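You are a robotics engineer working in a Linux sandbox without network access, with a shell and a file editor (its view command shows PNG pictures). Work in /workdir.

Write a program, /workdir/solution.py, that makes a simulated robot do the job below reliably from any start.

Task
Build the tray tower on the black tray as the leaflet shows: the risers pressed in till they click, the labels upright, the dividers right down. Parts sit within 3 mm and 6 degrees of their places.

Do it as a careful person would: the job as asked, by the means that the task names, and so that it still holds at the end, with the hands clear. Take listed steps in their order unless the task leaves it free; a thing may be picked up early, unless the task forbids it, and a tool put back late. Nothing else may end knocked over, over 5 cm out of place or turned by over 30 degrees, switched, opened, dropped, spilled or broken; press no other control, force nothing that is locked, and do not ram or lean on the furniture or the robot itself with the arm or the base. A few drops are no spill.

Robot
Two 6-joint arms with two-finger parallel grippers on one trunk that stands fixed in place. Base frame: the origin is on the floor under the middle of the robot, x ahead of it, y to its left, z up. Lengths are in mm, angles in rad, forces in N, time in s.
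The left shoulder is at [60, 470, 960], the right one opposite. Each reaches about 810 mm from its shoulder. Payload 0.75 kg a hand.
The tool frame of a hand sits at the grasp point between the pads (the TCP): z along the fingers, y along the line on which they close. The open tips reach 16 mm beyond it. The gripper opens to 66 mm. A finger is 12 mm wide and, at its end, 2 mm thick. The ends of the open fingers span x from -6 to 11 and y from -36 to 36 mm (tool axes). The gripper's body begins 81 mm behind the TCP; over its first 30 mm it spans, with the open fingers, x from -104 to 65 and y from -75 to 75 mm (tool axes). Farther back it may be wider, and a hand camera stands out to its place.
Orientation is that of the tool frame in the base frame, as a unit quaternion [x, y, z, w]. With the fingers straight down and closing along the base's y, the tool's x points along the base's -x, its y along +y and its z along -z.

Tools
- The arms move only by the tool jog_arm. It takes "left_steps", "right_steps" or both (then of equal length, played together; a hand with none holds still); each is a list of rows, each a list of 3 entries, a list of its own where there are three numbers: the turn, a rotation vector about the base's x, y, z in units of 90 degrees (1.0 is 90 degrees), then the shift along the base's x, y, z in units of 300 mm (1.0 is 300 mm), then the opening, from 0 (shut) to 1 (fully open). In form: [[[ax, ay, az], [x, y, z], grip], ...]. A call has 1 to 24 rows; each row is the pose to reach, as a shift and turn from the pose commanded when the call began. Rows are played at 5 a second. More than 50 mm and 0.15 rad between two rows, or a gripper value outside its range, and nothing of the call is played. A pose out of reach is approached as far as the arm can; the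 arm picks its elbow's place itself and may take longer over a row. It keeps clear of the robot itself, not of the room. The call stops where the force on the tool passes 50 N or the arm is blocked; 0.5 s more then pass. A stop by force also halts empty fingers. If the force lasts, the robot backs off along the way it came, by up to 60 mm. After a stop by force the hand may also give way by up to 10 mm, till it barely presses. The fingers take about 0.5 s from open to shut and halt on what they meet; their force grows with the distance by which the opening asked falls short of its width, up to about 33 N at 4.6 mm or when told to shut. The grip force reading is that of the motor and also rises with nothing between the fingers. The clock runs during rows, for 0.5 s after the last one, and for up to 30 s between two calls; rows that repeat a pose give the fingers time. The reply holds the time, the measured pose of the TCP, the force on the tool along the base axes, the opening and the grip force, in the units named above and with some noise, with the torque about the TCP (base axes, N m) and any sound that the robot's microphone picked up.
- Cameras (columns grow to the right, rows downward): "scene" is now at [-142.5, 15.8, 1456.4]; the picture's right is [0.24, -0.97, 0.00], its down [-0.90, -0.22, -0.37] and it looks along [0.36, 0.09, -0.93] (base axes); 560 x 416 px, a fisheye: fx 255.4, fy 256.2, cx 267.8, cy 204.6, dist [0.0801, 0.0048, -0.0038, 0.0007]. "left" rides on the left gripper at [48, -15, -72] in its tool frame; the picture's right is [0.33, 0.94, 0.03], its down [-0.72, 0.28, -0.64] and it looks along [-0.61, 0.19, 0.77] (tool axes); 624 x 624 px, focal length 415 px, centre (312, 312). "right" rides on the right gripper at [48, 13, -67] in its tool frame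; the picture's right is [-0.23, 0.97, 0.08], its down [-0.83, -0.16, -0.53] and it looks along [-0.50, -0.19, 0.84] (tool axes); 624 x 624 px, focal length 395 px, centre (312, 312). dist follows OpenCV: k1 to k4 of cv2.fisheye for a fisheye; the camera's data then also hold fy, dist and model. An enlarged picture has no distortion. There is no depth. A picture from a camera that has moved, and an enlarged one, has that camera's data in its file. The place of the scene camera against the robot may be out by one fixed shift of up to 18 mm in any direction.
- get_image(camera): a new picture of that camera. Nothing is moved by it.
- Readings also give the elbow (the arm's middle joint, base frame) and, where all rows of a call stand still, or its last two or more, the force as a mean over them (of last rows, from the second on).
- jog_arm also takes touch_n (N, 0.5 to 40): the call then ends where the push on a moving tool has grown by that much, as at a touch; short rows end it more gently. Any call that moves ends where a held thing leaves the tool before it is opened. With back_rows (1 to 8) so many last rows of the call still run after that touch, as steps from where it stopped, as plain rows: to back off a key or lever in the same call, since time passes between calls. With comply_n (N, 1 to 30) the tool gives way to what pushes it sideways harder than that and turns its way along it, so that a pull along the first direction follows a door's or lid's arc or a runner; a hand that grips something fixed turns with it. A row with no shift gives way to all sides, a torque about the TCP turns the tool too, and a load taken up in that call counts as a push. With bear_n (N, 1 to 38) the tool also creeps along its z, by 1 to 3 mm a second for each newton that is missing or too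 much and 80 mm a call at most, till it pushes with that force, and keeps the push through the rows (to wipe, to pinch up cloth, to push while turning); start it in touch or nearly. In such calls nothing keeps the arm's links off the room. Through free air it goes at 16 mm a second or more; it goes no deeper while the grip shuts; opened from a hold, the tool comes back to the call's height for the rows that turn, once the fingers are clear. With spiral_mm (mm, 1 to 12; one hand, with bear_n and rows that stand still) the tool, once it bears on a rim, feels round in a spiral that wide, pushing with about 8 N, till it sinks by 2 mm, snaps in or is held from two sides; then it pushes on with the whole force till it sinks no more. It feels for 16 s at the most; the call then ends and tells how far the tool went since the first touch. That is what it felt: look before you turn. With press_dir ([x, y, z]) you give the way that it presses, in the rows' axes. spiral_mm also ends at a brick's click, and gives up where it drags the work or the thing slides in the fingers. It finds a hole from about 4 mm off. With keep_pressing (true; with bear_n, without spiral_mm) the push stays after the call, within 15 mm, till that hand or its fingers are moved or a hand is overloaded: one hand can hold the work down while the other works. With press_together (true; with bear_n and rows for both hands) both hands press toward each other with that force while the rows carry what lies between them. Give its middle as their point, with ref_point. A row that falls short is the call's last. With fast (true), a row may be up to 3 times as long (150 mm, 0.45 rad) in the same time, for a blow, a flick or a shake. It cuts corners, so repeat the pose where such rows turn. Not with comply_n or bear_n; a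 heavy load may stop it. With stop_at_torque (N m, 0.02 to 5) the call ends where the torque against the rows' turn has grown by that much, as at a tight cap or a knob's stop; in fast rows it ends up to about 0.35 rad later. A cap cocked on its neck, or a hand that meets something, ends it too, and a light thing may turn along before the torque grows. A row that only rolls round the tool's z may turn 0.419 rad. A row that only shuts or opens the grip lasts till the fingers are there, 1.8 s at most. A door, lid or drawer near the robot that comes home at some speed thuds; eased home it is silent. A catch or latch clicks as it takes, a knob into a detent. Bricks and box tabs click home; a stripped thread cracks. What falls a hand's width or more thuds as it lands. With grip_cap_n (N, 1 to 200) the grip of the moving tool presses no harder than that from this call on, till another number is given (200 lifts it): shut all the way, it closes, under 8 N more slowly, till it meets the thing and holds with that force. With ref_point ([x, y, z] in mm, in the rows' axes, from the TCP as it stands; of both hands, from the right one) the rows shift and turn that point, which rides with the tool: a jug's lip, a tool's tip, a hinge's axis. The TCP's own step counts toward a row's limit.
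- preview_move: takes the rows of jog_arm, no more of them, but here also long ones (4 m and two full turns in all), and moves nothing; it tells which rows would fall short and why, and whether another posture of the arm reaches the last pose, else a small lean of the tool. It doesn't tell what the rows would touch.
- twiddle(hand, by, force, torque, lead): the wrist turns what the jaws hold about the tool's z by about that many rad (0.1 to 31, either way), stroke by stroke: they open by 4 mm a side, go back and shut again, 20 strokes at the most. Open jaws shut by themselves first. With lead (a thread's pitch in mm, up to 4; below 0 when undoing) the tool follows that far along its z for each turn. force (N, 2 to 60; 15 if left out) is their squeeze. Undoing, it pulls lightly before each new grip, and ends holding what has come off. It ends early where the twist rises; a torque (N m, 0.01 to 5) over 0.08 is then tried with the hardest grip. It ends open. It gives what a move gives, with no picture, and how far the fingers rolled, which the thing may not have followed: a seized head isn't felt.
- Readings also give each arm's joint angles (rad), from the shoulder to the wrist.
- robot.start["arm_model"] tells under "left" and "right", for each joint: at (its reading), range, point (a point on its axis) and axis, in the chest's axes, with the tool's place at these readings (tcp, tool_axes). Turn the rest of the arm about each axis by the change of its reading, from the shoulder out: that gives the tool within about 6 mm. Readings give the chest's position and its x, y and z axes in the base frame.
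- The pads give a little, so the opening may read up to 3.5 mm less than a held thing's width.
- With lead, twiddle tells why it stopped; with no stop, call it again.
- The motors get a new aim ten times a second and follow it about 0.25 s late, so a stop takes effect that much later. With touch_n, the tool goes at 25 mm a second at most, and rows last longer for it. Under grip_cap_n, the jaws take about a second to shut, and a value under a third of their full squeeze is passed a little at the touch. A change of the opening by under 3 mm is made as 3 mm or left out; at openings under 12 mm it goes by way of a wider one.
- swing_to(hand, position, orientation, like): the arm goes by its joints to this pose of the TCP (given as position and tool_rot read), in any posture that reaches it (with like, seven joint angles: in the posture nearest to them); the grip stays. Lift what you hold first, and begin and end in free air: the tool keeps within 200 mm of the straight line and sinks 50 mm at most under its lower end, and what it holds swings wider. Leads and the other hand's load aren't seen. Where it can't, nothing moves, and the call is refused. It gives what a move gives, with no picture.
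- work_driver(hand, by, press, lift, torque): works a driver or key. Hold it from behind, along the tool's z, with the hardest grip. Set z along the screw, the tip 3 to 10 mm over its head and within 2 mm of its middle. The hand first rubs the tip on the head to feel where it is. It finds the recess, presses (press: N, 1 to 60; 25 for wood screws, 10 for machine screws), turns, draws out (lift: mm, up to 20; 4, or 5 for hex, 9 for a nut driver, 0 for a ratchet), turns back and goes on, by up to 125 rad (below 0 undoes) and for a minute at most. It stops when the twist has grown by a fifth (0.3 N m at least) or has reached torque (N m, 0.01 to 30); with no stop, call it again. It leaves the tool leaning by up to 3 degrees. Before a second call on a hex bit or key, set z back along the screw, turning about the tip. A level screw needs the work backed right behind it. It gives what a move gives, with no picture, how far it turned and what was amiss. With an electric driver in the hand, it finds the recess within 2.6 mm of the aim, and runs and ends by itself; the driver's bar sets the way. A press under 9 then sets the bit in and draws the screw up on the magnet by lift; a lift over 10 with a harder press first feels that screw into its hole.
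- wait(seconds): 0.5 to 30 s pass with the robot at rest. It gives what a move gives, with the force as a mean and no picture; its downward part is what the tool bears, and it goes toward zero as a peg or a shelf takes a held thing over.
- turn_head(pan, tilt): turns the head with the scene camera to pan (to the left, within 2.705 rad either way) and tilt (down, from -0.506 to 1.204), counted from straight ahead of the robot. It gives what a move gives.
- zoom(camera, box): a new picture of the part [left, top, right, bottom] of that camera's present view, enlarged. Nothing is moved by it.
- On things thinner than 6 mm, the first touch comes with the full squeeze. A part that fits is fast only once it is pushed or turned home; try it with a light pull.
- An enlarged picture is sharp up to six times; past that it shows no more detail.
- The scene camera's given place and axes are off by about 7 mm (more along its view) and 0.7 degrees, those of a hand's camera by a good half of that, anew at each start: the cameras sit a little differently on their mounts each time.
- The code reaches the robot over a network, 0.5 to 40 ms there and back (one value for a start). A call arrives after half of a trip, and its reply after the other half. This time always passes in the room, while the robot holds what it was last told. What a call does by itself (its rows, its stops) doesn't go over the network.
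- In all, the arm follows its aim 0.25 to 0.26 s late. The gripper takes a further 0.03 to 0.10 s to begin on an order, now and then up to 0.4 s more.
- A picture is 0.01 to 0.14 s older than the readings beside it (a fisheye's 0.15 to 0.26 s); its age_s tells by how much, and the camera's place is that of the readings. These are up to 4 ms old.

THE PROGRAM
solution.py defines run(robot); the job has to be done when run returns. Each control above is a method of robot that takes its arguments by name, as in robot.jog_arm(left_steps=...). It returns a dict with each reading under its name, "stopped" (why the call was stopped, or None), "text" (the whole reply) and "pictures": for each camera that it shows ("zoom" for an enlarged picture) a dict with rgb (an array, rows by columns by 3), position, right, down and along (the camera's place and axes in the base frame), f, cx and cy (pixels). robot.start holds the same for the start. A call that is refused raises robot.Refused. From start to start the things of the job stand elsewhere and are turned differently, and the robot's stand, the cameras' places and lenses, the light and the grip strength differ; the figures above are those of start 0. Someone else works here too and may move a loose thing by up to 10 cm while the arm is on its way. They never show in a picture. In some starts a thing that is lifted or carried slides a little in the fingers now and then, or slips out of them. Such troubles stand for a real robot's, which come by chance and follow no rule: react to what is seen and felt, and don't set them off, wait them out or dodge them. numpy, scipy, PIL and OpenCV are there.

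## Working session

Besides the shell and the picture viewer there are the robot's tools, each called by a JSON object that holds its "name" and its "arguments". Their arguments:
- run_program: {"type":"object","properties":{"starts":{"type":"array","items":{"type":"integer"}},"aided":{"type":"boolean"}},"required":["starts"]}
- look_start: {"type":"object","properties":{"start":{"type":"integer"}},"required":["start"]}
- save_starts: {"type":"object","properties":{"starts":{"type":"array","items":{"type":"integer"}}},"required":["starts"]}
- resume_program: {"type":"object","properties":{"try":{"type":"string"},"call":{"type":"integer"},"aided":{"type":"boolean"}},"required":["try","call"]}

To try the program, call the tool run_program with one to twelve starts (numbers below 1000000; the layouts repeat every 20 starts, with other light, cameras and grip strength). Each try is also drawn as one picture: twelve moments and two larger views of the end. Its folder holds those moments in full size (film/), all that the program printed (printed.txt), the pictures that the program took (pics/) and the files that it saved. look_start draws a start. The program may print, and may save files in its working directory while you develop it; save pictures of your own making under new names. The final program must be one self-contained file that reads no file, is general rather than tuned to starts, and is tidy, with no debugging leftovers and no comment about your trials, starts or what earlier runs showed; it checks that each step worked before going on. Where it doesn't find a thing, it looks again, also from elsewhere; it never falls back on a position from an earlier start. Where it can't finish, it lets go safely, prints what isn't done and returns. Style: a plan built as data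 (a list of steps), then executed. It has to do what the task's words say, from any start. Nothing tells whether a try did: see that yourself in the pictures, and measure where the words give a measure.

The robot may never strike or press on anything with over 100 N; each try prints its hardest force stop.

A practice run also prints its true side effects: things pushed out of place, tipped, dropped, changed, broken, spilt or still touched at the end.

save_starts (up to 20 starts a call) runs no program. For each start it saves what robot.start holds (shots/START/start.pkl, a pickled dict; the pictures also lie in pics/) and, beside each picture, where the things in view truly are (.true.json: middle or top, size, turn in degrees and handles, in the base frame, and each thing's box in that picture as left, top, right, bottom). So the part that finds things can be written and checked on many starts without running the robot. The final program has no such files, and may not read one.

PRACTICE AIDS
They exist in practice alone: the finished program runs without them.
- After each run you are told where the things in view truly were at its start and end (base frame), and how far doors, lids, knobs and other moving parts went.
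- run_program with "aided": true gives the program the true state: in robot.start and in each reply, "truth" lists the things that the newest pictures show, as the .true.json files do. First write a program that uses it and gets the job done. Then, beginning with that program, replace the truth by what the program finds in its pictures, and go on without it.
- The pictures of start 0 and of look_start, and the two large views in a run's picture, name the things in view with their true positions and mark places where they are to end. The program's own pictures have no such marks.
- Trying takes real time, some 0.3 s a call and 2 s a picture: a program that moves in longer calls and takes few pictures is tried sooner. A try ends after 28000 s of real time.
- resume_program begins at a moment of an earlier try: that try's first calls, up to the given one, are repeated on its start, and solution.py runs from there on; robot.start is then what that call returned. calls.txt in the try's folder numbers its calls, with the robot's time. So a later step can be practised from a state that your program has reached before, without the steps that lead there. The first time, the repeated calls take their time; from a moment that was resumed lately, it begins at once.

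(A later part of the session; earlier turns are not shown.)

```bash
cd /workdir && ps aux | grep smoke | head; cat tmp/a.txt | tail; cat src/a_geom.py src/b_shapes.py src/d_kin.py
```

```text
agent     5216  0.0  0.0   4320  2696 ?        S    00:25   0:00 grep smoke
from collections import namedtuple
from contextlib import suppress
from copy import copy
from itertools import permutations, product

import cv2
import numpy as np
from scipy.sparse.csgraph import dijkstra
from scipy.spatial import ConvexHull, KDTree
from scipy.spatial.transform import Rotation

DEG = np.pi / 180
X, Y, Z = np.eye(3)
norm = np.linalg.norm
inv = np.linalg.inv


# ---------------------------------------------------------------------------
# Poses: 4 x 4 matrices, lengths in mm
# ---------------------------------------------------------------------------

def pose(rotation=None, position=(0, 0, 0)):
    out = np.eye(4)
    out[:3, 3] = position
    if rotation is not None:
        out[:3, :3] = rotation
    return out


def rotation_of(vector):
    return cv2.Rodrigues(np.array(vector, float))[0]


def vector_of(rotation):
    return Rotation.from_matrix(rotation).as_rotvec()


def shift(x=0.0, y=0.0, z=0.0):
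    return pose(position=(x, y, z))


def turn(axis, angle):
    return pose(rotation_of(axis * angle))


def carry(frame, points):
    """Points given in a frame, in the axes that the frame itself is given in."""
    return np.asarray(points, float) @ frame[:3, :3].T + frame[:3, 3]


def nudged(frame, twist):
    """The frame shifted by twist[:3] and turned about its own origin by twist[3:]."""
    return pose(rotation_of(twist[3:]) @ frame[:3, :3], frame[:3, 3] + twist[:3])


def twist_to(goal, frame):
    """The twist that nudges the frame into the goal."""
    return np.r_[goal[:3, 3] - frame[:3, 3], vector_of(goal[:3, :3] @ frame[:3, :3].T)]


def yaw_of(frame):
    return np.arctan2(frame[1, 0], frame[0, 0])


def lean_of(frame):
    return np.arccos(np.clip(frame[2, 2], -1, 1))


def wrapped(angle):
    return (angle + np.pi) % (2 * np.pi) - np.pi


def unit(vectors):
    return vectors / np.maximum(norm(vectors, axis=-1, keepdims=True), 1e-12)


# ---------------------------------------------------------------------------
# Shapes: unions of convex solids, with the edges that a camera can see
# ---------------------------------------------------------------------------

def distances(points, planes, counts):
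    """A lower bound on each point's distance from solids that have so many of the planes each; negative inside."""
    heights = planes[:, :3] @ points.T + planes[:, 3:]
    return np.maximum.reduceat(heights, np.cumsum(counts) - counts).min(0)


class Shape:
    SPACING = 2.0

    def __init__(self, material):
        self.material = material
        self.solids = []
        self.creases = []
        self.marks = []
        self.flanks = []
        self.wires = []

    def count(self, length):
        return max(1, int(round(length / self.SPACING)))

    def along(self, start, end):
        n = self.count(norm(end - start))
        return start + (np.arange(n)[:, None] + 0.5) / n * (end - start)

    def solid(self, corners):
        corners = np.array(corners, float)
        hull = ConvexHull(corners)
        planes = hull.equations.round(5)
        self.solids.append((corners, np.unique(planes, axis=0)))
        for face, k in np.argwhere((planes[hull.neighbors] != planes[:, None]).any(2)):
            self.wires.append(self.along(*corners[np.delete(hull.simplices[face], k)]))
        return self

    def line(self, start, end):
        start, end = np.array(start, float), np.array(end, float)
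        points = self.along(start, end)
        self.marks.append(np.c_[points, np.tile((end - start) / len(points), (len(points), 1))])

    def ring(self, x, y, z, radius):
        n = self.count(3 * np.pi * radius)
        cos, sin = np.cos(np.arange(n) * 2 * np.pi / n), np.sin(np.arange(n) * 2 * np.pi / n)
        step = 2 * np.pi * radius / n
        self.marks.append(np.c_[x + radius * cos, y + radius * sin, np.full(n, z),
                                -step * sin, step * cos, np.zeros(n)])

    def prism(self, outline, axis, low, high):
        """A convex outline in the other two coordinates, drawn out along an axis."""
        low, high = sorted((low, high))
        lower = np.insert(np.array(outline, float), axis, low, axis=1)
        upper = np.insert(np.array(outline, float), axis, high, axis=1)
        up = np.eye(3)[axis]
        sides = unit(np.cross(np.roll(lower, -1, 0) - lower, up))
        sides *= np.sign(sides[0] @ (lower[0] - lower.mean(0)))
        for i in range(len(lower)):
            j = (i + 1) % len(lower)
            self.creases += [(lower[i], lower[j], sides[i], -up), (upper[i], upper[j], sides[i], up)]
            if sides[i] @ sides[j] < 0.8:
                self.creases.append((lower[j], upper[j], sides[i], sides[j]))
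        return self.solid(np.r_[lower, upper])

    def box(self, x0, x1, y0, y1, z0, z1):
        return self.prism([(x0, y0), (x1, y0), (x1, y1), (x0, y1)], 2, z0, z1)

    def lathe(self, x, y, profile):
        """A convex body of revolution about an upright axis; the profile lists (radius, z)."""
        profile = np.array(profile, float)
        for start, end in zip(profile, profile[1:]):
            samples = self.along(start, end)
            self.flanks.append(np.c_[np.tile((x, y), (len(samples), 1)), samples,
                                     np.tile((end - start) / len(samples), (len(samples), 1))])
        return self.solid([(x + r * np.cos(a), y + r * np.sin(a), z)
                           for r, z in profile for a in np.arange(12) * 30 * DEG])

    def finish(self):
        """Keeps of the solids' edges what no neighbouring solid covers or continues."""
        self.planes = np.concatenate([planes for _, planes in self.solids])
        self.counts = [len(planes) for _, planes in self.solids]
        edges = [np.zeros((0, 6))] + self.marks
        probes = [np.full((sum(map(len, edges)), 2, 3), 1e6)]
        for start, end, first, second in self.creases:
            points = self.along(start, end)
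            edges.append(np.c_[points, np.tile((end - start) / len(points), (len(points), 1))])
            aside = [0.3 * a - 0.1 * unit(b - a * (a @ b)) for a, b in ((first, second), (second, first))]
            probes.append(points[:, None] + np.array(aside))
        self.free = (self.distance(np.concatenate(probes).reshape(-1, 3)) > 0).reshape(-1, 2).all(1)
        self.all_edges = np.concatenate(edges)
        self.edges = self.all_edges[self.free]
        self.flanks = np.concatenate([np.zeros((0, 6))] + self.flanks)
        self.corners = np.concatenate([corners for corners, _ in self.solids])
        self.low, self.high = self.corners.min(0), self.corners.max(0)
        self.middle, self.radius = (self.low + self.high) / 2, norm(self.high - self.low) / 2
        wires = np.concatenate(self.wires)
        self.wires = wires[np.unique(wires // 4, axis=0, return_index=True)[1]]
        return self

    def distance(self, points):
        return distances(points, self.planes, self.counts)

    def above(self, height):
        """The same shape, sunk so deep in a holder that only its upper edges show."""
        shape = copy(self)
        shape.edges, shape.flanks = self.edges[self.edges[:, 2] >= height], self.flanks[self.flanks[:, 3] >= height]
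        return shape

    def contour(self, eye):
        """Edge samples as rows of point and step, with the flanks of round parts as seen from the eye."""
        x, y, r, z, dr, dz = self.flanks.T
        cos = (r + dr / dz * (eye[2] - z)) / np.maximum(np.hypot(eye[0] - x, eye[1] - y), 1e-6)
        bearing = np.arctan2(eye[1] - y, eye[0] - x)
        rows = [self.edges]
        for side in (-1, 1):
            a = bearing + side * np.arccos(np.clip(cos, -1, 1))
            rows.append(np.c_[x + r * np.cos(a), y + r * np.sin(a), z,
                              dr * np.cos(a), dr * np.sin(a), dz][abs(cos) < 0.97])
        return np.concatenate(rows)


# ---------------------------------------------------------------------------
# The kit and the robot as shapes. The kit's common scale is measured at run time.
# A part's origin is the middle of its foot; x runs along its length, for a tray from front to back.
# ---------------------------------------------------------------------------

HALF_LENGTH, HALF_WIDTH, WALL, FLOOR = 118.0, 88.0, 2.7, 3.0
MEMO_HEIGHT, FRONT_HEIGHT, PEN_HEIGHT = 39.1, 17.2, 31.1
SOCKETS = [(x, y) for x in (85.1, -85.1) for y in (-94.55, 94.55)]
NOTCHES = (56.07, 0.0, -56.07)
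PLATE_HEIGHT, PLATE_HALF = 28.0, 1.5
RISER_LENGTH, RISER_RADIUS, PIN_RADIUS, LOWER_SHOULDER, UPPER_SHOULDER = 74.7, 6.55, 3.8, 17.9, 63.7
RISER_SEAT, STOREY = 22.0, 86.4
RACK_HEIGHT = 26.0
RACK_HOLES = [(x, y) for x in (-60.0, -20.0, 20.0, 60.0) for y in (-18.9, 18.9)]
PINCH = np.array([2.5, 0.0, 11.0])      # where the toed-in pads hold, in the tool's axes


def with_sockets(shape, height):
    for x, y in SOCKETS:
        shape.lathe(x, y, [(8.95, 0), (8.95, height)])
        for z, radius in ((0, 8.95), (height, 8.95), (height - 1, 4.0)):
            shape.ring(x, y, z, radius)
    return shape.finish()


def memo_tray(material):
    shape, front, back = Shape(material), -HALF_LENGTH, HALF_LENGTH
    shape.box(front, back, -HALF_WIDTH, HALF_WIDTH, 0, FLOOR)
    shape.box(back - WALL, back, -HALF_WIDTH, HALF_WIDTH, FLOOR, MEMO_HEIGHT)
    shape.box(front, front + WALL, WALL - HALF_WIDTH, HALF_WIDTH - WALL, FLOOR, FRONT_HEIGHT)
    shape.box(front - 7, front, -34, 34, 0, FLOOR)
    flank = [(front, FLOOR), (back - WALL, FLOOR), (back - WALL, MEMO_HEIGHT),
             (front + 22.3, MEMO_HEIGHT), (front, FRONT_HEIGHT)]
    for side in (-1, 1):
        shape.prism(flank, 1, side * HALF_WIDTH, side * (HALF_WIDTH - WALL))
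        shape.box(front - 3.95, front, side * 30.6, side * 34, FLOOR, 17.5)
        shape.box(front - 7, front - 3.95, side * 24.1, side * 34, FLOOR, 16.3)
    return with_sockets(shape, MEMO_HEIGHT)


def pen_tray():
    shape, length, width = Shape("white"), HALF_LENGTH - WALL, HALF_WIDTH - WALL
    shape.box(-HALF_LENGTH, HALF_LENGTH, -HALF_WIDTH, HALF_WIDTH, 0, FLOOR)
    for side in (-1, 1):
        shape.box(side * HALF_LENGTH, side * length, -HALF_WIDTH, HALF_WIDTH, FLOOR, PEN_HEIGHT)
        shape.box(-length, length, side * HALF_WIDTH, side * width, FLOOR, PEN_HEIGHT)
        for cheek in (-1, 1):
            rib = np.array([(1.85, FLOOR), (5.1, FLOOR), (5.1, 30.2), (3.35, 30.2), (1.85, 26.2)]) * (cheek, 1)
            shape.prism(rib, 0, side * length, side * (length - 5.15))
            for x in NOTCHES:
                shape.prism(rib + (x, 0), 1, side * width, side * (width - 5.15))
    return with_sockets(shape, PEN_HEIGHT)


def plate(material, length, notches=(), web=(0, PLATE_HEIGHT)):
    """An upright plate; of each notch only the web between two heights is left."""
    shape = Shape(material)
    ends = [-length / 2] + [x + side * 1.85 for x in sorted(notches) for side in (-1, 1)] + [length / 2]
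    for i, (start, end) in enumerate(zip(ends, ends[1:])):
        shape.box(start, end, -PLATE_HALF, PLATE_HALF, *(web if i % 2 else (0, PLATE_HEIGHT)))
    return shape.finish()


def riser():
    shape = Shape("steel")
    shape.lathe(0, 0, [(2.9, 0), (3.97, 1.8), (3.97, LOWER_SHOULDER)])
    shape.lathe(0, 0, [(RISER_RADIUS, LOWER_SHOULDER), (RISER_RADIUS, UPPER_SHOULDER)])
    shape.lathe(0, 0, [(PIN_RADIUS, UPPER_SHOULDER), (PIN_RADIUS, 70.6), (2.0, RISER_LENGTH)])
    for z, radius in ((0, 2.9), (LOWER_SHOULDER, RISER_RADIUS), (UPPER_SHOULDER, RISER_RADIUS), (RISER_LENGTH, 2.0)):
        shape.ring(0, 0, z, radius)
    return shape.finish()


def block(length, width, height):
    return Shape("wood").box(-length / 2, length / 2, -width / 2, width / 2, 0, height).finish()


def on_leaflet(right, up):
    """A point of the leaflet's leaning page, from its lower left corner."""
    return np.array([up * np.sin(32 * DEG), -right, up * np.cos(32 * DEG)])


def leaflet(size):
    page = size * np.array([on_leaflet(right, up) for right in (0, 417) for up in (0, 299)])
    return Shape("white").solid(np.r_[page, page[1::2] * (1, 1, 0)]).finish()


def finger_edges(side):
    """The edges that a hand camera sees of a finger whose tip lies at y = 0 of the tool."""
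    shape = Shape("black")
    near_tip, far_tip, near_nail, far_nail, far_root, near_root, back, window, far_sill, near_sill = np.array([
        (7.95, -0.06, 15.79), (-2.09, -0.06, 15.34), (7.66, 1.61, 16.31), (-2.09, 1.61, 15.34),
        (-23.88, 6.11, -44.54), (19.59, 6.11, -44.37), (13.81, 15.2, -14.39),
        (1.57, 1.84, -1.79), (-13.73, 6.11, -44.5), (9.95, 6.11, -44.41)]) * (1, side, 1)
    for start, end in ((near_tip, far_tip), (near_tip, near_nail), (far_tip, far_root), (near_nail, back),
                       (near_tip, near_root), (window, far_sill), (window, near_sill)):
        shape.line(start, end)
    return shape.solid([near_tip, far_tip, near_nail, far_nail, far_root, near_root, back,
                        far_root + (0, side * 8, 0), near_root + (-3, side * 16, 0)]).finish()


def finger(side):
    shape = Shape("robot")
    shape.solid([(x, side * y, 16.4) for x in (-2.6, 8.5) for y in (-0.4, 2)]
                + [(x, side * y, -60) for x in (-30, 24) for y in (7, 37)])
    shape.solid([(x, side * y, z) for x, z in ((16, -20), (28, -36), (28, -85), (-36, -85), (-30, -60)) for y in (6, 34)])
    return shape.finish()


def palm():
    shape = Shape("robot").box(-45, 28, -64, 64, -115, -81).box(-32, 32, -34, 34, -225, -115)
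    return shape.box(-104, -45, -28, 28, -135, -81).box(28, 70, -32, 32, -100, -68).finish()


def limb(half, start, end):
    return Shape("robot").box(-half, half, -half, half, start, end).finish()


def trunk():
    shape = Shape("robot").box(-200, 200, -620, 620, 780, 835)
    for side in (-1, 1):
        shape.lathe(60, side * 470, [(100, 835), (75, 1000)])
    return shape.finish()


# ---------------------------------------------------------------------------
# Kinematics of one arm
# ---------------------------------------------------------------------------

class Chain:
    """Six joints: swing, shoulder, elbow, forearm roll, wrist and tool roll, counted alike for both arms."""
    AXES = np.array([Z, Y, Y, Z, Y, Z])
    MOVING = [0, 1, 3, 4, 5, 6]

    def __init__(self, model, chest):
        points = np.array(model["point"]) + chest
        self.shoulder = points[1]
        self.forearm = norm(points[5] - points[3])
        self.hand = norm(np.array(model["tcp"]) + chest - points[5])
        stated = np.array(model["axis"])[self.MOVING]
        rotation, self.signs = np.eye(3), np.ones(6)
        for j, angle in enumerate(np.array(model["at"])[self.MOVING]):
            self.signs[j] = np.sign(stated[j] @ rotation @ self.AXES[j])
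            rotation = rotation @ rotation_of(self.AXES[j] * angle * self.signs[j])
            if j == 1:
                self.upper = (rotation.T @ (points[3] - points[1])) * (1, 0, 1)
        self.crank = np.arctan2(self.upper[0], self.upper[2])
        self.limits = np.sort(np.array(model["range"])[self.MOVING] * self.signs[:, None])
        self.links = np.array([0 * Z, self.upper, self.forearm * Z, 0 * Z, 0 * Z, self.hand * Z])

    def forward(self, angles):
        """The tool's pose, and each joint's place and axis."""
        rotation, point, points, axes = np.eye(3), self.shoulder, [], []
        for axis, angle, link in zip(self.AXES, angles, self.links):
            points.append(point)
            axes.append(rotation @ axis)
            rotation = rotation @ rotation_of(axis * angle)
            point = point + rotation @ link
        return pose(rotation, point), np.array(points), np.array(axes)

    def jacobian(self, angles):
        tool, points, axes = self.forward(angles)
        return np.c_[np.cross(axes, tool[:3, 3] - points), axes].T

    def inverse(self, tool):
        """Joint angles with the elbow up, for a pose or an array of them; out of reach, those of the straight arm."""
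        x, y, z = np.moveaxis(tool[..., :3, 3] - self.hand * tool[..., :3, 2] - self.shoulder, -1, 0)
        upper, square = norm(self.upper), x * x + y * y + z * z
        bend = np.arccos(np.clip((square - upper ** 2 - self.forearm ** 2) / (2 * upper * self.forearm), -1, 1))
        lift = np.arctan2(self.forearm * np.sin(bend), upper + self.forearm * np.cos(bend))
        swing, shoulder, elbow = np.arctan2(y, x), np.arctan2(np.hypot(x, y), z) - lift - self.crank, bend + self.crank
        x, y, z = np.moveaxis(tool[..., :3, :3], (-2, -1), (0, 1))
        x, y = x * np.cos(swing) + y * np.sin(swing), y * np.cos(swing) - x * np.sin(swing)
        pitch = shoulder + elbow
        x, z = x * np.cos(pitch) - z * np.sin(pitch), z * np.cos(pitch) + x * np.sin(pitch)
        return np.stack([swing, shoulder, elbow, np.arctan2(y[2], x[2]),
                         np.arccos(np.clip(z[2], -1, 1)), np.arctan2(z[1], -z[0])], -1)

    def limbs(self, angles):
        """Frames at the shoulder and the elbow, with z along the upper arm and the forearm."""
        _, points, axes = self.forward(angles)
        return [pose(np.c_[np.cross(axes[1], along), axes[1], along], point)
                for point, along in zip(points[1:3], unit(np.diff(points[1:4], axis=0)))]
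```

```bash
cd /workdir && cat src/c_vision.py src/e_world.py
```

```text
# ---------------------------------------------------------------------------
# Pictures, and fitting shapes to their edges
# ---------------------------------------------------------------------------

# Weights on log red, green and blue that are higher on a material than around it.
TINTS = {
    "black": (-0.33, -0.34, -0.33),
    "blue": (-1.0, 0.0, 1.0),
    "red": (1.0, -1.0, 0.0),
    "green": (-1.0, 1.0, 0.0),
    "teal": (-1.0, 0.7, 0.3),
    "orange": (1.1, -0.7, -0.3),
    "wood": (1.0, 0.0, -1.0),
}

# Bounds on a material's log brightness, log red over green and log blue over green, against the table's.
COLOURS = {
    "black": ((-3.0, -0.25, -0.12), (-0.7, 0.2, 0.3)),
    "white": ((-0.45, -0.12, -0.12), (0.6, 0.12, 0.15)),
    "steel": ((-1.3, -0.25, -0.25), (0.3, 0.25, 0.35)),
    "blue": ((-3.0, -2.0, 0.3), (0.5, -0.15, 2.0)),
    "red": ((-3.0, 0.5, -0.45), (0.5, 3.0, 0.6)),
    "green": ((-3.0, -2.0, -2.0), (0.5, -0.2, -0.1)),
    "teal": ((-3.0, -2.0, -0.35), (0.5, -0.17, 0.35)),
    "orange": ((-3.0, 0.33, -3.0), (0.5, 1.3, -0.2)),
    "wood": ((-1.5, 0.07, -0.7), (0.3, 0.38, -0.15)),
}


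class View:
    """An undistorted picture with its camera's data and its edges."""
    BINS = 16

    def __init__(self, picture):
        self.rgb = np.asarray(picture["rgb"])
        self.size = np.array(self.rgb.shape[1::-1])
        self.focal = float(picture["f"])
        self.centre = np.array([picture["cx"], picture["cy"]]) - 0.5
        axes = np.c_[picture["right"], picture["down"], picture["along"]]
        self.stated = pose(Rotation.from_matrix(axes).as_matrix(), picture["position"])
        self.fine = cv2.GaussianBlur(self.rgb.astype(np.float32), (0, 0), 0.6)
        self.soft = cv2.GaussianBlur(self.rgb.astype(np.float32), (0, 0), 1.0)
        self.logs = np.log(self.soft + 12)
        self.grain = max(0.15, float(np.median(norm(np.diff(self.fine[::3], axis=1), axis=2))))
        self.maps = {}

    def project(self, points):
        return points[..., :2] / np.maximum(points[..., 2:], 1.0) * self.focal + self.centre

    def rays(self, pixels):
        return np.c_[(pixels - self.centre) / self.focal, np.ones(len(pixels))]

    def inside(self, pixels, margin=0):
        return ((pixels >= margin) & (pixels <= self.size - 1 - margin)).all(-1)

    @staticmethod
    def sample(image, pixels):
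        grid = pixels.reshape(len(pixels), -1, 2).astype(np.float32)
        values = cv2.remap(image, grid, None, cv2.INTER_LINEAR, borderMode=cv2.BORDER_REPLICATE)
        return values.reshape(pixels.shape[:-1] + image.shape[2:])

    def mask(self, material, table):
        """The pixels that may show a material, given the table's colour."""
        red, green, blue = np.moveaxis(np.log((self.soft + 4) / (table + 4)), 2, 0)
        traits = np.dstack([(red + green + blue) / 3, red - green, blue - green])
        return cv2.inRange(traits, *COLOURS[material])

    def edge_distances(self, material):
        """For each direction, every pixel's distance to the next edge that bounds the material that way.

        Without a material any edge counts, whichever of its sides is the brighter.
        """
        if material not in self.maps:
            image = self.logs @ np.float32(TINTS[material])[:, None] if material else np.sqrt(self.soft + 12)
            gx, gy = (cv2.Sobel(image, cv2.CV_32F, *order, scale=1 / 8).reshape(image.shape)
                      for order in ((1, 0), (0, 1)))
            best = (gx * gx + gy * gy).argmax(2)[..., None]
            gx, gy = (np.take_along_axis(g, best, 2)[..., 0] for g in (gx, gy))
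            floor = max(0.015 if material else 0.04, 2.0 * np.median(np.hypot(gx, gy)[::3, ::3]))
            edges = cv2.Canny(np.int16(gx * 50 / floor), np.int16(gy * 50 / floor), 50, 100, L2gradient=True)
            rows, columns = np.nonzero(edges)
            facing = np.arctan2(gy[rows, columns], gx[rows, columns])
            planes = []
            for k in range(self.BINS if material else self.BINS // 2):
                agree = np.cos(facing - k * 2 * np.pi / self.BINS)
                chosen = (agree if material else abs(agree)) > np.cos(22 * DEG)
                blank = np.ones(edges.shape, np.uint8)
                blank[rows[chosen], columns[chosen]] = 0
                far = cv2.distanceTransform(blank, cv2.DIST_L2, 3)
                planes.append(np.pad(np.uint8(np.minimum(far, 127) * 2)[1:-1, 1:-1], 1, constant_values=255))
            self.maps[material] = np.array(planes)
        return self.maps[material]


def first_hits(view, shapes, frames, pixels):
    """For each pixel the depth and index of the first shape on its ray, -1 where there is none."""
    rays = view.rays(pixels)
    depth, owner = np.full(len(rays), np.inf), np.full(len(rays), -1)

    def within(corners, chosen):
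        if corners[:, 2].max() < 1:
            return chosen[:0]
        if corners[:, 2].min() < 1:
            return chosen
        box, at = view.project(corners), pixels[chosen]
        return chosen[((at >= box.min(0)) & (at <= box.max(0))).all(1)]

    for index, (shape, frame) in enumerate(zip(shapes, frames)):
        near = within(carry(frame, shape.corners), np.arange(len(rays)))
        if not len(near):
            continue
        back = inv(frame)
        for corners, planes in shape.solids:
            chosen = within(carry(frame, corners), near)
            if not len(chosen):
                continue
            slope = (planes[:, :3] @ back[:3, :3]) @ rays[chosen].T + 1e-12
            cut = -(planes[:, :3] @ back[:3, 3] + planes[:, 3] + 0.05)[:, None] / slope
            enter = np.where(slope < 0, cut, -np.inf).max(0)
            hit = (enter < np.where(slope > 0, cut, np.inf).min(0)) & (enter > 0) & (enter < depth[chosen])
            depth[chosen[hit]], owner[chosen[hit]] = enter[hit], index
    return depth, owner


class Sight:
    """What one picture should show: shapes, of which the first few are matched and the rest only hide them.

    arrange(x) gives the shapes' frames in the camera's axes for the unknowns x.
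    """

    def __init__(self, view, shapes, arrange, matched):
        self.view, self.shapes, self.arrange, self.matched = view, shapes, arrange, matched

    def select(self, x, most=2500):
        """Chooses the edge samples that are in plain view."""
        view, frames = self.view, self.arrange(x)
        rows = [shape.contour(inv(frame)[:3, 3]) for shape, frame in zip(self.shapes[:self.matched], frames)]
        self.owner = np.concatenate([np.full(len(r), i) for i, r in enumerate(rows)])
        self.rows = np.concatenate(rows)
        self.sign = np.ones(len(self.rows))
        points, pixels, normals, lengths = self.image_of(frames)
        keep = np.nonzero((points[:, 2] > 15) & view.inside(pixels, 4) & (lengths > 0.25))[0]
        stride = 1 + len(keep) // most
        keep = keep[::stride]
        keep = keep[first_hits(view, self.shapes, frames, pixels[keep])[0] > points[keep, 2] - 0.4]
        beside = np.r_[pixels[keep] + 1.2 * normals[keep], pixels[keep] - 1.2 * normals[keep]]
        materials = np.array([shape.material for shape in self.shapes] + [""])
        ahead, behind = materials[first_hits(view, self.shapes, frames, beside)[1]].reshape(2, -1)
        self.rows, self.owner = self.rows[keep], self.owner[keep]
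        own = materials[self.owner]
        self.outline = (ahead == own) != (behind == own)
        self.sign = np.where(ahead == own, 1.0, -1.0)
        other = np.where(ahead == own, behind, ahead)
        tinted = self.outline & np.isin(own, list(TINTS)) & ~np.isin(other, ("steel", "robot"))
        self.tint = np.where(tinted, own, "")
        self.length = np.minimum(lengths[keep], 8.0) * stride
        self.weight = self.length * np.where(self.outline | (own == "white"), 1.0, 0.4)

    def placed(self, frames):
        frames = np.array(frames[:self.matched])[self.owner]
        return np.einsum("nij,nj->ni", frames[:, :3, :3], self.rows[:, :3]) + frames[:, :3, 3], frames

    def image_of(self, frames):
        points, each = self.placed(frames)
        pixels = self.view.project(points)
        steps = np.einsum("nij,nj->ni", each[:, :3, :3], self.rows[:, 3:6])
        steps = (self.view.project(points + 0.01 * steps) - pixels) * 100
        return points, pixels, unit(steps[:, ::-1] * (-1, 1)) * self.sign[:, None], norm(steps, axis=1)

    def linearise(self, x):
        _, self.pixels, self.normals, _ = self.image_of(self.arrange(x))
        moved = [self.view.project(self.placed(self.arrange(x + step))[0]) for step in np.eye(len(x)) * 1e-3]
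        self.motion = (np.stack(moved, -1) - self.pixels[..., None]) * 1e3

    def closeness(self, places, tolerance):
        """The weight of the samples that lie near a fitting edge, for each of many guesses.

        places(chosen, axis) gives a pixel coordinate for each guess and each chosen sample.
        """
        view, total = self.view, 0.0
        worth = np.float32(1 / (1 + (np.arange(256) / 2 / tolerance) ** 2))
        worth[255] = 0.25
        stride = max(1, len(self.rows) // 250)
        for material in np.unique(self.tint):
            chosen = np.nonzero(self.tint == material)[0][::stride]
            maps = view.edge_distances(material)
            facing = np.arctan2(self.normals[chosen, 1], self.normals[chosen, 0])
            index = np.int32(np.round(facing * view.BINS / (2 * np.pi))) % len(maps)
            for axis in (1, 0):
                at = np.clip(places(chosen, axis) + 0.5, 0, int(view.size[axis]) - 1)
                index = index * np.int32(view.size[axis]) + at.astype(np.int32)
            total = total + worth.take(maps.take(index)) @ np.float32(self.weight[chosen]) * stride
        return total

    def stepped(self, steps):
        """The places of the samples after small steps in the unknowns."""
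        steps, motion, pixels = np.float32(steps), np.float32(self.motion), np.float32(self.pixels)
        return lambda chosen, axis: steps @ motion[chosen, axis].T + pixels[chosen, axis]

    def shifted(self, shifts):
        """The places of the samples after shifts of any size along the camera's axes."""
        points, _, self.normals, _ = self.image_of(self.arrange(None))
        points = np.float32(points.T)[:, None] + np.float32(shifts.T)[:, :, None]
        pixels = points[:2] / points[2] * self.view.focal + np.float32(self.view.centre)[:, None, None]
        return lambda chosen, axis: pixels[axis][:, chosen]

    def match(self, tolerance):
        """For each sample, how far along its normal the picture's edge lies and how clear that edge is."""
        view, reach = self.view, np.arange(-5.0, 5.01, 0.5)
        across = self.pixels[:, None] + reach[:, None] * self.normals[:, None]
        along = (self.normals[:, ::-1] * (-1, 1))[:, None]
        profile = np.mean([view.sample(view.fine, across + k * along) for k in (-2, -1, 0, 1, 2)], axis=0)
        slope = norm(profile[:, 3:] - profile[:, :-3], axis=2) / 1.5
        rise = np.log((profile[:, 3:] + 12) / (profile[:, :-3] + 12))
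        fitting = np.ones(slope.shape, bool)
        for material in set(self.tint) - {""}:
            fitting[self.tint == material] = rise[self.tint == material] @ TINTS[material] > 0
        before, at, after = slope[:, :-2], slope[:, 1:-1], slope[:, 2:]
        offsets = reach[2:-3] + 0.25 + 0.25 * (after - before) / np.maximum(2 * at - before - after, 1e-6)
        clear = at ** 2 / (at ** 2 + (1.2 * view.grain + 1.0) ** 2)
        clear *= (at >= before) & (at > after) & fitting[:, 1:-1]
        best = (clear * at ** 0.5 / (1 + (offsets / tolerance) ** 2)).argmax(1)[:, None]
        self.clear = np.take_along_axis(clear, best, 1)[:, 0]
        self.offset = np.clip(np.take_along_axis(offsets, best, 1)[:, 0], -5, 5)


class Fit:
    """The unknowns x, standard normal beforehand, that lay the shapes of the sights on the pictures' edges."""
    TRUST = 80.0

    def __init__(self, sights, size, tries=1500, start=None):
        self.x = np.zeros(size) if start is None else np.array(start, float)
        self.covariance, self.support, self.seen = np.eye(size), 0.0, 0.0
        self.sights = sights
        if tries and self.prepare():
            self.search(tries)
        if self.prepare():
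            self.refine()

    def prepare(self):
        for sight in self.sights:
            sight.select(self.x)
        self.sights = [sight for sight in self.sights if len(sight.rows) > 4]
        for sight in self.sights:
            sight.linearise(self.x)
        return bool(self.sights)

    def search(self, tries):
        """Draws guesses at random and scatters the best of them again, ever more narrowly."""
        random, size = np.random.default_rng(0), len(self.x)
        total = sum(sight.weight.sum() for sight in self.sights)
        metric = sum(np.einsum("n,nai,naj->ij", s.weight, s.motion, s.motion) for s in self.sights) / total
        gains, axes = np.linalg.eigh(metric)
        gains = np.sqrt(np.maximum(gains, 1e-9))
        steps = np.r_[np.zeros((1, size)), random.normal(size=(2 * tries, size)) * 1.2]
        spread = max(gains.max() / 3, 1.5)
        while True:
            score = sum(s.closeness(s.stepped(steps), np.clip(spread, 1.2, 8.0)) for s in self.sights) / total
            best = steps[np.argsort(0.5 * ((steps + self.x) ** 2).sum(1) - self.TRUST * score)[:30]]
            if spread < 0.7:
                break
            spread *= 0.7
            scatter = random.normal(size=(tries // 2, size)) * np.minimum(spread / gains, 0.5)
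            steps = np.r_[best, best[np.arange(len(scatter)) % len(best)] + scatter @ axes.T]
        self.x = self.x + best[0]

    def refine(self):
        for tolerance in (2.0, 1.3, 1.0, 0.8):
            slopes, offsets, weights = [], [], []
            for sight in self.sights:
                if tolerance < 2:
                    sight.linearise(self.x)
                sight.match(1.5 * tolerance)
                slopes.append(np.einsum("na,nai->ni", sight.normals, sight.motion))
                offsets.append(sight.offset)
                weights.append(sight.weight * sight.clear / (8 + sight.weight.sum() / 300))
            slopes, offsets, weights = map(np.concatenate, (slopes, offsets, weights))
            step = np.zeros(len(self.x))
            for _ in range(4):
                robust = weights / (1 + ((offsets - slopes @ step) / tolerance) ** 2) ** 2
                self.covariance = inv(np.eye(len(step)) + (slopes.T * robust) @ slopes)
                step = self.covariance @ ((slopes.T * robust) @ offsets - self.x)
            self.x = self.x + step
        for sight in self.sights:
            left = sight.offset - np.einsum("na,nai->ni", sight.normals, sight.motion) @ step
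            sight.found = (abs(left) < 1.0) & (sight.clear > 0.5)
        self.seen = sum(sight.weight.sum() for sight in self.sights)
        self.support = sum(sight.weight @ sight.found for sight in self.sights) / self.seen


# ---------------------------------------------------------------------------
# What is believed about the room: a tree of poses with one joint Gaussian over their errors
# ---------------------------------------------------------------------------

def doubt(x=0.0, y=0.0, z=0.0, roll=0.0, pitch=0.0, yaw=0.0):
    """Standard deviations of a pose, given in mm and degrees."""
    return np.array([x, y, z, roll * DEG, pitch * DEG, yaw * DEG])


def all_round(mm, degrees):
    return doubt(mm, mm, mm, degrees, degrees, degrees)


def flat(mm, degrees):
    return doubt(mm, mm, yaw=degrees)


def lever(arm):
    """Maps a twist about one point to the same twist about a point that lies the arm away from it."""
    return np.block([[np.eye(3), np.cross(np.eye(3), arm).T], [np.zeros((3, 3)), np.eye(3)]])


class Node:
    """A pose against a parent's, with six unknowns: a twist in the parent's axes."""

    def __init__(self, world, parent, local, sigma=doubt(), shape=None, name=""):
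        self.world, self.shape, self.name = world, shape, name
        self.span = world.enlist(self)
        self.put(parent, local, sigma)

    @property
    def scale(self):
        return 1.0

    def frame(self):
        if self.parent is None:
            return self.local
        return self.parent.frame() @ pose(self.local[:3, :3], self.local[:3, 3] * self.parent.scale)

    def sized(self, frame=None):
        """The map from the shape's own measures to the room, where it is or with its origin at a frame."""
        return (self.frame() if frame is None else frame) * (self.scale, self.scale, self.scale, 1)

    def put(self, parent, local, sigma):
        self.parent, self.local = parent, local
        self.world.covariance[self.span] = self.world.covariance[:, self.span] = 0
        self.loosen(sigma)

    def attach(self, parent, sigma=doubt(), frame=None):
        """Hands the node on to another parent, where it is or at a frame in the room."""
        local = inv(parent.frame()) @ (self.frame() if frame is None else frame)
        self.put(parent, pose(local[:3, :3], local[:3, 3] / parent.scale), sigma)

    def loosen(self, sigma, pivot=None):
        """Allows for a move of that size, turning about a point of the parent or its own origin."""
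        spread = np.diag(sigma) if pivot is None else lever(self.local[:3, 3] - pivot) * sigma
        self.world.covariance[self.span, self.span] += spread @ spread.T

    def correct(self, step):
        self.local = nudged(self.local, np.r_[step[:3] / (self.parent.scale if self.parent else 1), step[3:]])

    def influence(self, point):
        """The twist about a point of the room that each of the six unknowns brings about."""
        axes = self.parent.frame()[:3, :3] if self.parent else np.eye(3)
        return lever(point - self.frame()[:3, 3]) @ np.kron(np.eye(2), axes)

    def lineage(self):
        return [self] + (self.parent.lineage() if self.parent else [])

    def motion(self, point):
        """The same for all unknowns, of which the first is the kit's relative scale."""
        out = np.zeros((6, len(self.world.covariance)))
        for node in self.lineage():
            out[:, node.span] = node.influence(point)
            if isinstance(node.parent, Thing):
                out[:3, 0] += node.frame()[:3, 3] - node.parent.frame()[:3, 3]
        return out


class Thing(Node):
    """A piece of the kit; without a parent, it is not known where it is."""

    def __init__(self, world, kind):
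        super().__init__(world, None, pose(), shape=kind.shape, name=kind.name)
        self.kind, self.clicked, self.fitted, self.last_support = kind, False, False, None

    @property
    def scale(self):
        return self.world.scale

    def middle(self):
        return carry(self.sized(), self.shape.middle)

    def corners(self):
        return carry(self.sized(), self.shape.corners)

    def lose(self):
        self.last_support = None if self.in_hand() else self.parent
        self.put(None, self.frame(), doubt())

    def in_hand(self):
        return any(isinstance(node, Joints) for node in self.lineage())

    def unsettle(self, times=1.0):
        """Allows for so many times the little that a thing may have moved unseen, in a hand or on its support."""
        if self.in_hand():
            self.loosen(times * doubt(0.7, 0.15, 0.7, 0.7, 1.5, 0.3), PINCH)
            return
        sigma = times * all_round(0.5, 0.5 / self.shape.radius / DEG)
        if isinstance(self.parent, Thing):
            self.loosen(sigma / 4 if self.fitted else sigma)
            self.parent.unsettle(times)
        else:
            self.loosen(sigma if self.kind.raised else sigma * (1, 1, 0, 0, 0, 1))


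class Joints(Node):
    """An arm's tool against its base; the six unknowns are the errors of the joint readings."""

    def __init__(self, world, parent, chain, angles):
        self.chain, self.angles, self.offsets = chain, angles, np.zeros(6)
        super().__init__(world, parent, chain.forward(angles)[0], np.array([1.3, 0.7, 0.7, 3.5, 2.8, 2.8]) * DEG)

    def correct(self, step):
        self.offsets = self.offsets + step
        self.local = self.chain.forward(self.angles + self.offsets)[0]

    def influence(self, point):
        return super().influence(point) @ self.chain.jacobian(self.angles + self.offsets)


class World:
    def __init__(self):
        self.scale, self.covariance, self.nodes = 1.0, np.array([[0.06 ** 2]]), []

    def enlist(self, node):
        self.nodes.append(node)
        self.covariance = np.pad(self.covariance, (0, 6))
        return slice(len(self.covariance) - 6, len(self.covariance))

    def bodies(self):
        return [node for node in self.nodes if node.shape and node.parent]

    def correct(self, step):
        self.scale *= 1 + step[0]
        for node in self.nodes:
            node.correct(step[node.span])

    def snapshot(self):
        return self.scale, self.covariance.copy(), [dict(vars(node)) for node in self.nodes]

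    def restore(self, snapshot):
        self.scale, self.covariance = snapshot[0], snapshot[1].copy()
        for node, state in zip(self.nodes, snapshot[2]):
            vars(node).update(state)


class Look:
    """Things fitted to shots, each a view and its camera's node. Nothing is believed till it is accepted."""
    UNITS = np.array([1, 1, 1, 60, 60, 60])

    def __init__(self, world, shots, things, tries=1500, hiding=None):
        self.world, self.things = world, things
        bodies = things + [body for body in (world.bodies() if hiding is None else hiding) if body not in things]
        slopes = np.array([[self.slope(camera, thing) for thing in things] for _, camera in shots])
        weighed = (slopes * self.UNITS[:, None]).reshape(-1, slopes.shape[-1])
        variances, axes = np.linalg.eigh(weighed @ world.covariance @ weighed.T)
        kept = variances >= min(0.03 ** 2, variances.max())
        self.gain = world.covariance @ weighed.T @ axes[:, kept] / np.sqrt(variances[kept])
        sights = [Sight(view, [body.shape for body in bodies],
                        self.arranger([inv(camera.frame()) @ body.sized() for body in bodies], slope @ self.gain),
                        len(things)) for (view, camera), slope in zip(shots, slopes)]
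        self.fit = Fit(sights, kept.sum(), tries)

    @staticmethod
    def slope(camera, thing):
        """How the thing seems to move before the camera with each unknown."""
        eye, place = camera.frame(), thing.frame()[:3, 3]
        out = thing.motion(place) - camera.motion(place)
        if isinstance(thing, Thing):
            out[:3, 0] -= place - eye[:3, 3]
        return np.kron(np.eye(2), eye[:3, :3].T) @ out

    @classmethod
    def spot(cls, camera, thing, slack):
        """Notes that a thing lies within some mm of the camera's ray on which it is believed to be."""
        world, ray = thing.world, unit(carry(inv(camera.frame()), thing.frame()[:3, 3]))
        slope = np.cross(np.eye(3), ray) @ cls.slope(camera, thing)[:3]
        shared = world.covariance @ slope.T
        world.covariance -= shared @ inv(slope @ shared + slack ** 2 * np.eye(3)) @ shared.T

    @staticmethod
    def arranger(frames, twists):
        return lambda x: [nudged(frame, twist) for frame, twist in zip(frames, twists @ x)] + frames[len(twists):]

    def tally(self, thing):
        """How many pixels of the thing's edges should show, and the share of them that does."""
        index = self.things.index(thing)
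        seen = sum(sight.weight[sight.owner == index].sum() for sight in self.fit.sights)
        found = sum(sight.weight[(sight.owner == index) & sight.found].sum() for sight in self.fit.sights)
        return seen, found / max(seen, 1.0)

    def follow(self):
        """Moves the belief to the fit without growing any surer."""
        self.world.correct(self.gain @ self.fit.x)

    def accept(self):
        self.follow()
        self.world.covariance -= self.gain @ (np.eye(len(self.fit.x)) - self.fit.covariance) @ self.gain.T


def observe(world, shots, things, tries=1500):
    """Fits things to shots, each also from farther off if it fits poorly. Gives those that are not recognised."""
    def fitted(chosen, count):
        Look(world, shots, chosen, count).follow()
        return Look(world, shots, chosen, tries=0)

    start, look = world.snapshot(), fitted(things, tries)
    for thing in things:
        share, before = look.tally(thing)[1], world.snapshot()
        if share < 0.75:
            thing.unsettle(6)
            if fitted([thing], 3000).fit.support > share + 0.08:
                look = Look(world, shots, things, tries=0)
            else:
                world.restore(before)
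    missed = [thing for thing in things if look.tally(thing)[1] < 0.45]
    if missed:
        world.restore(start)
    else:
        look.accept()
    return missed
```

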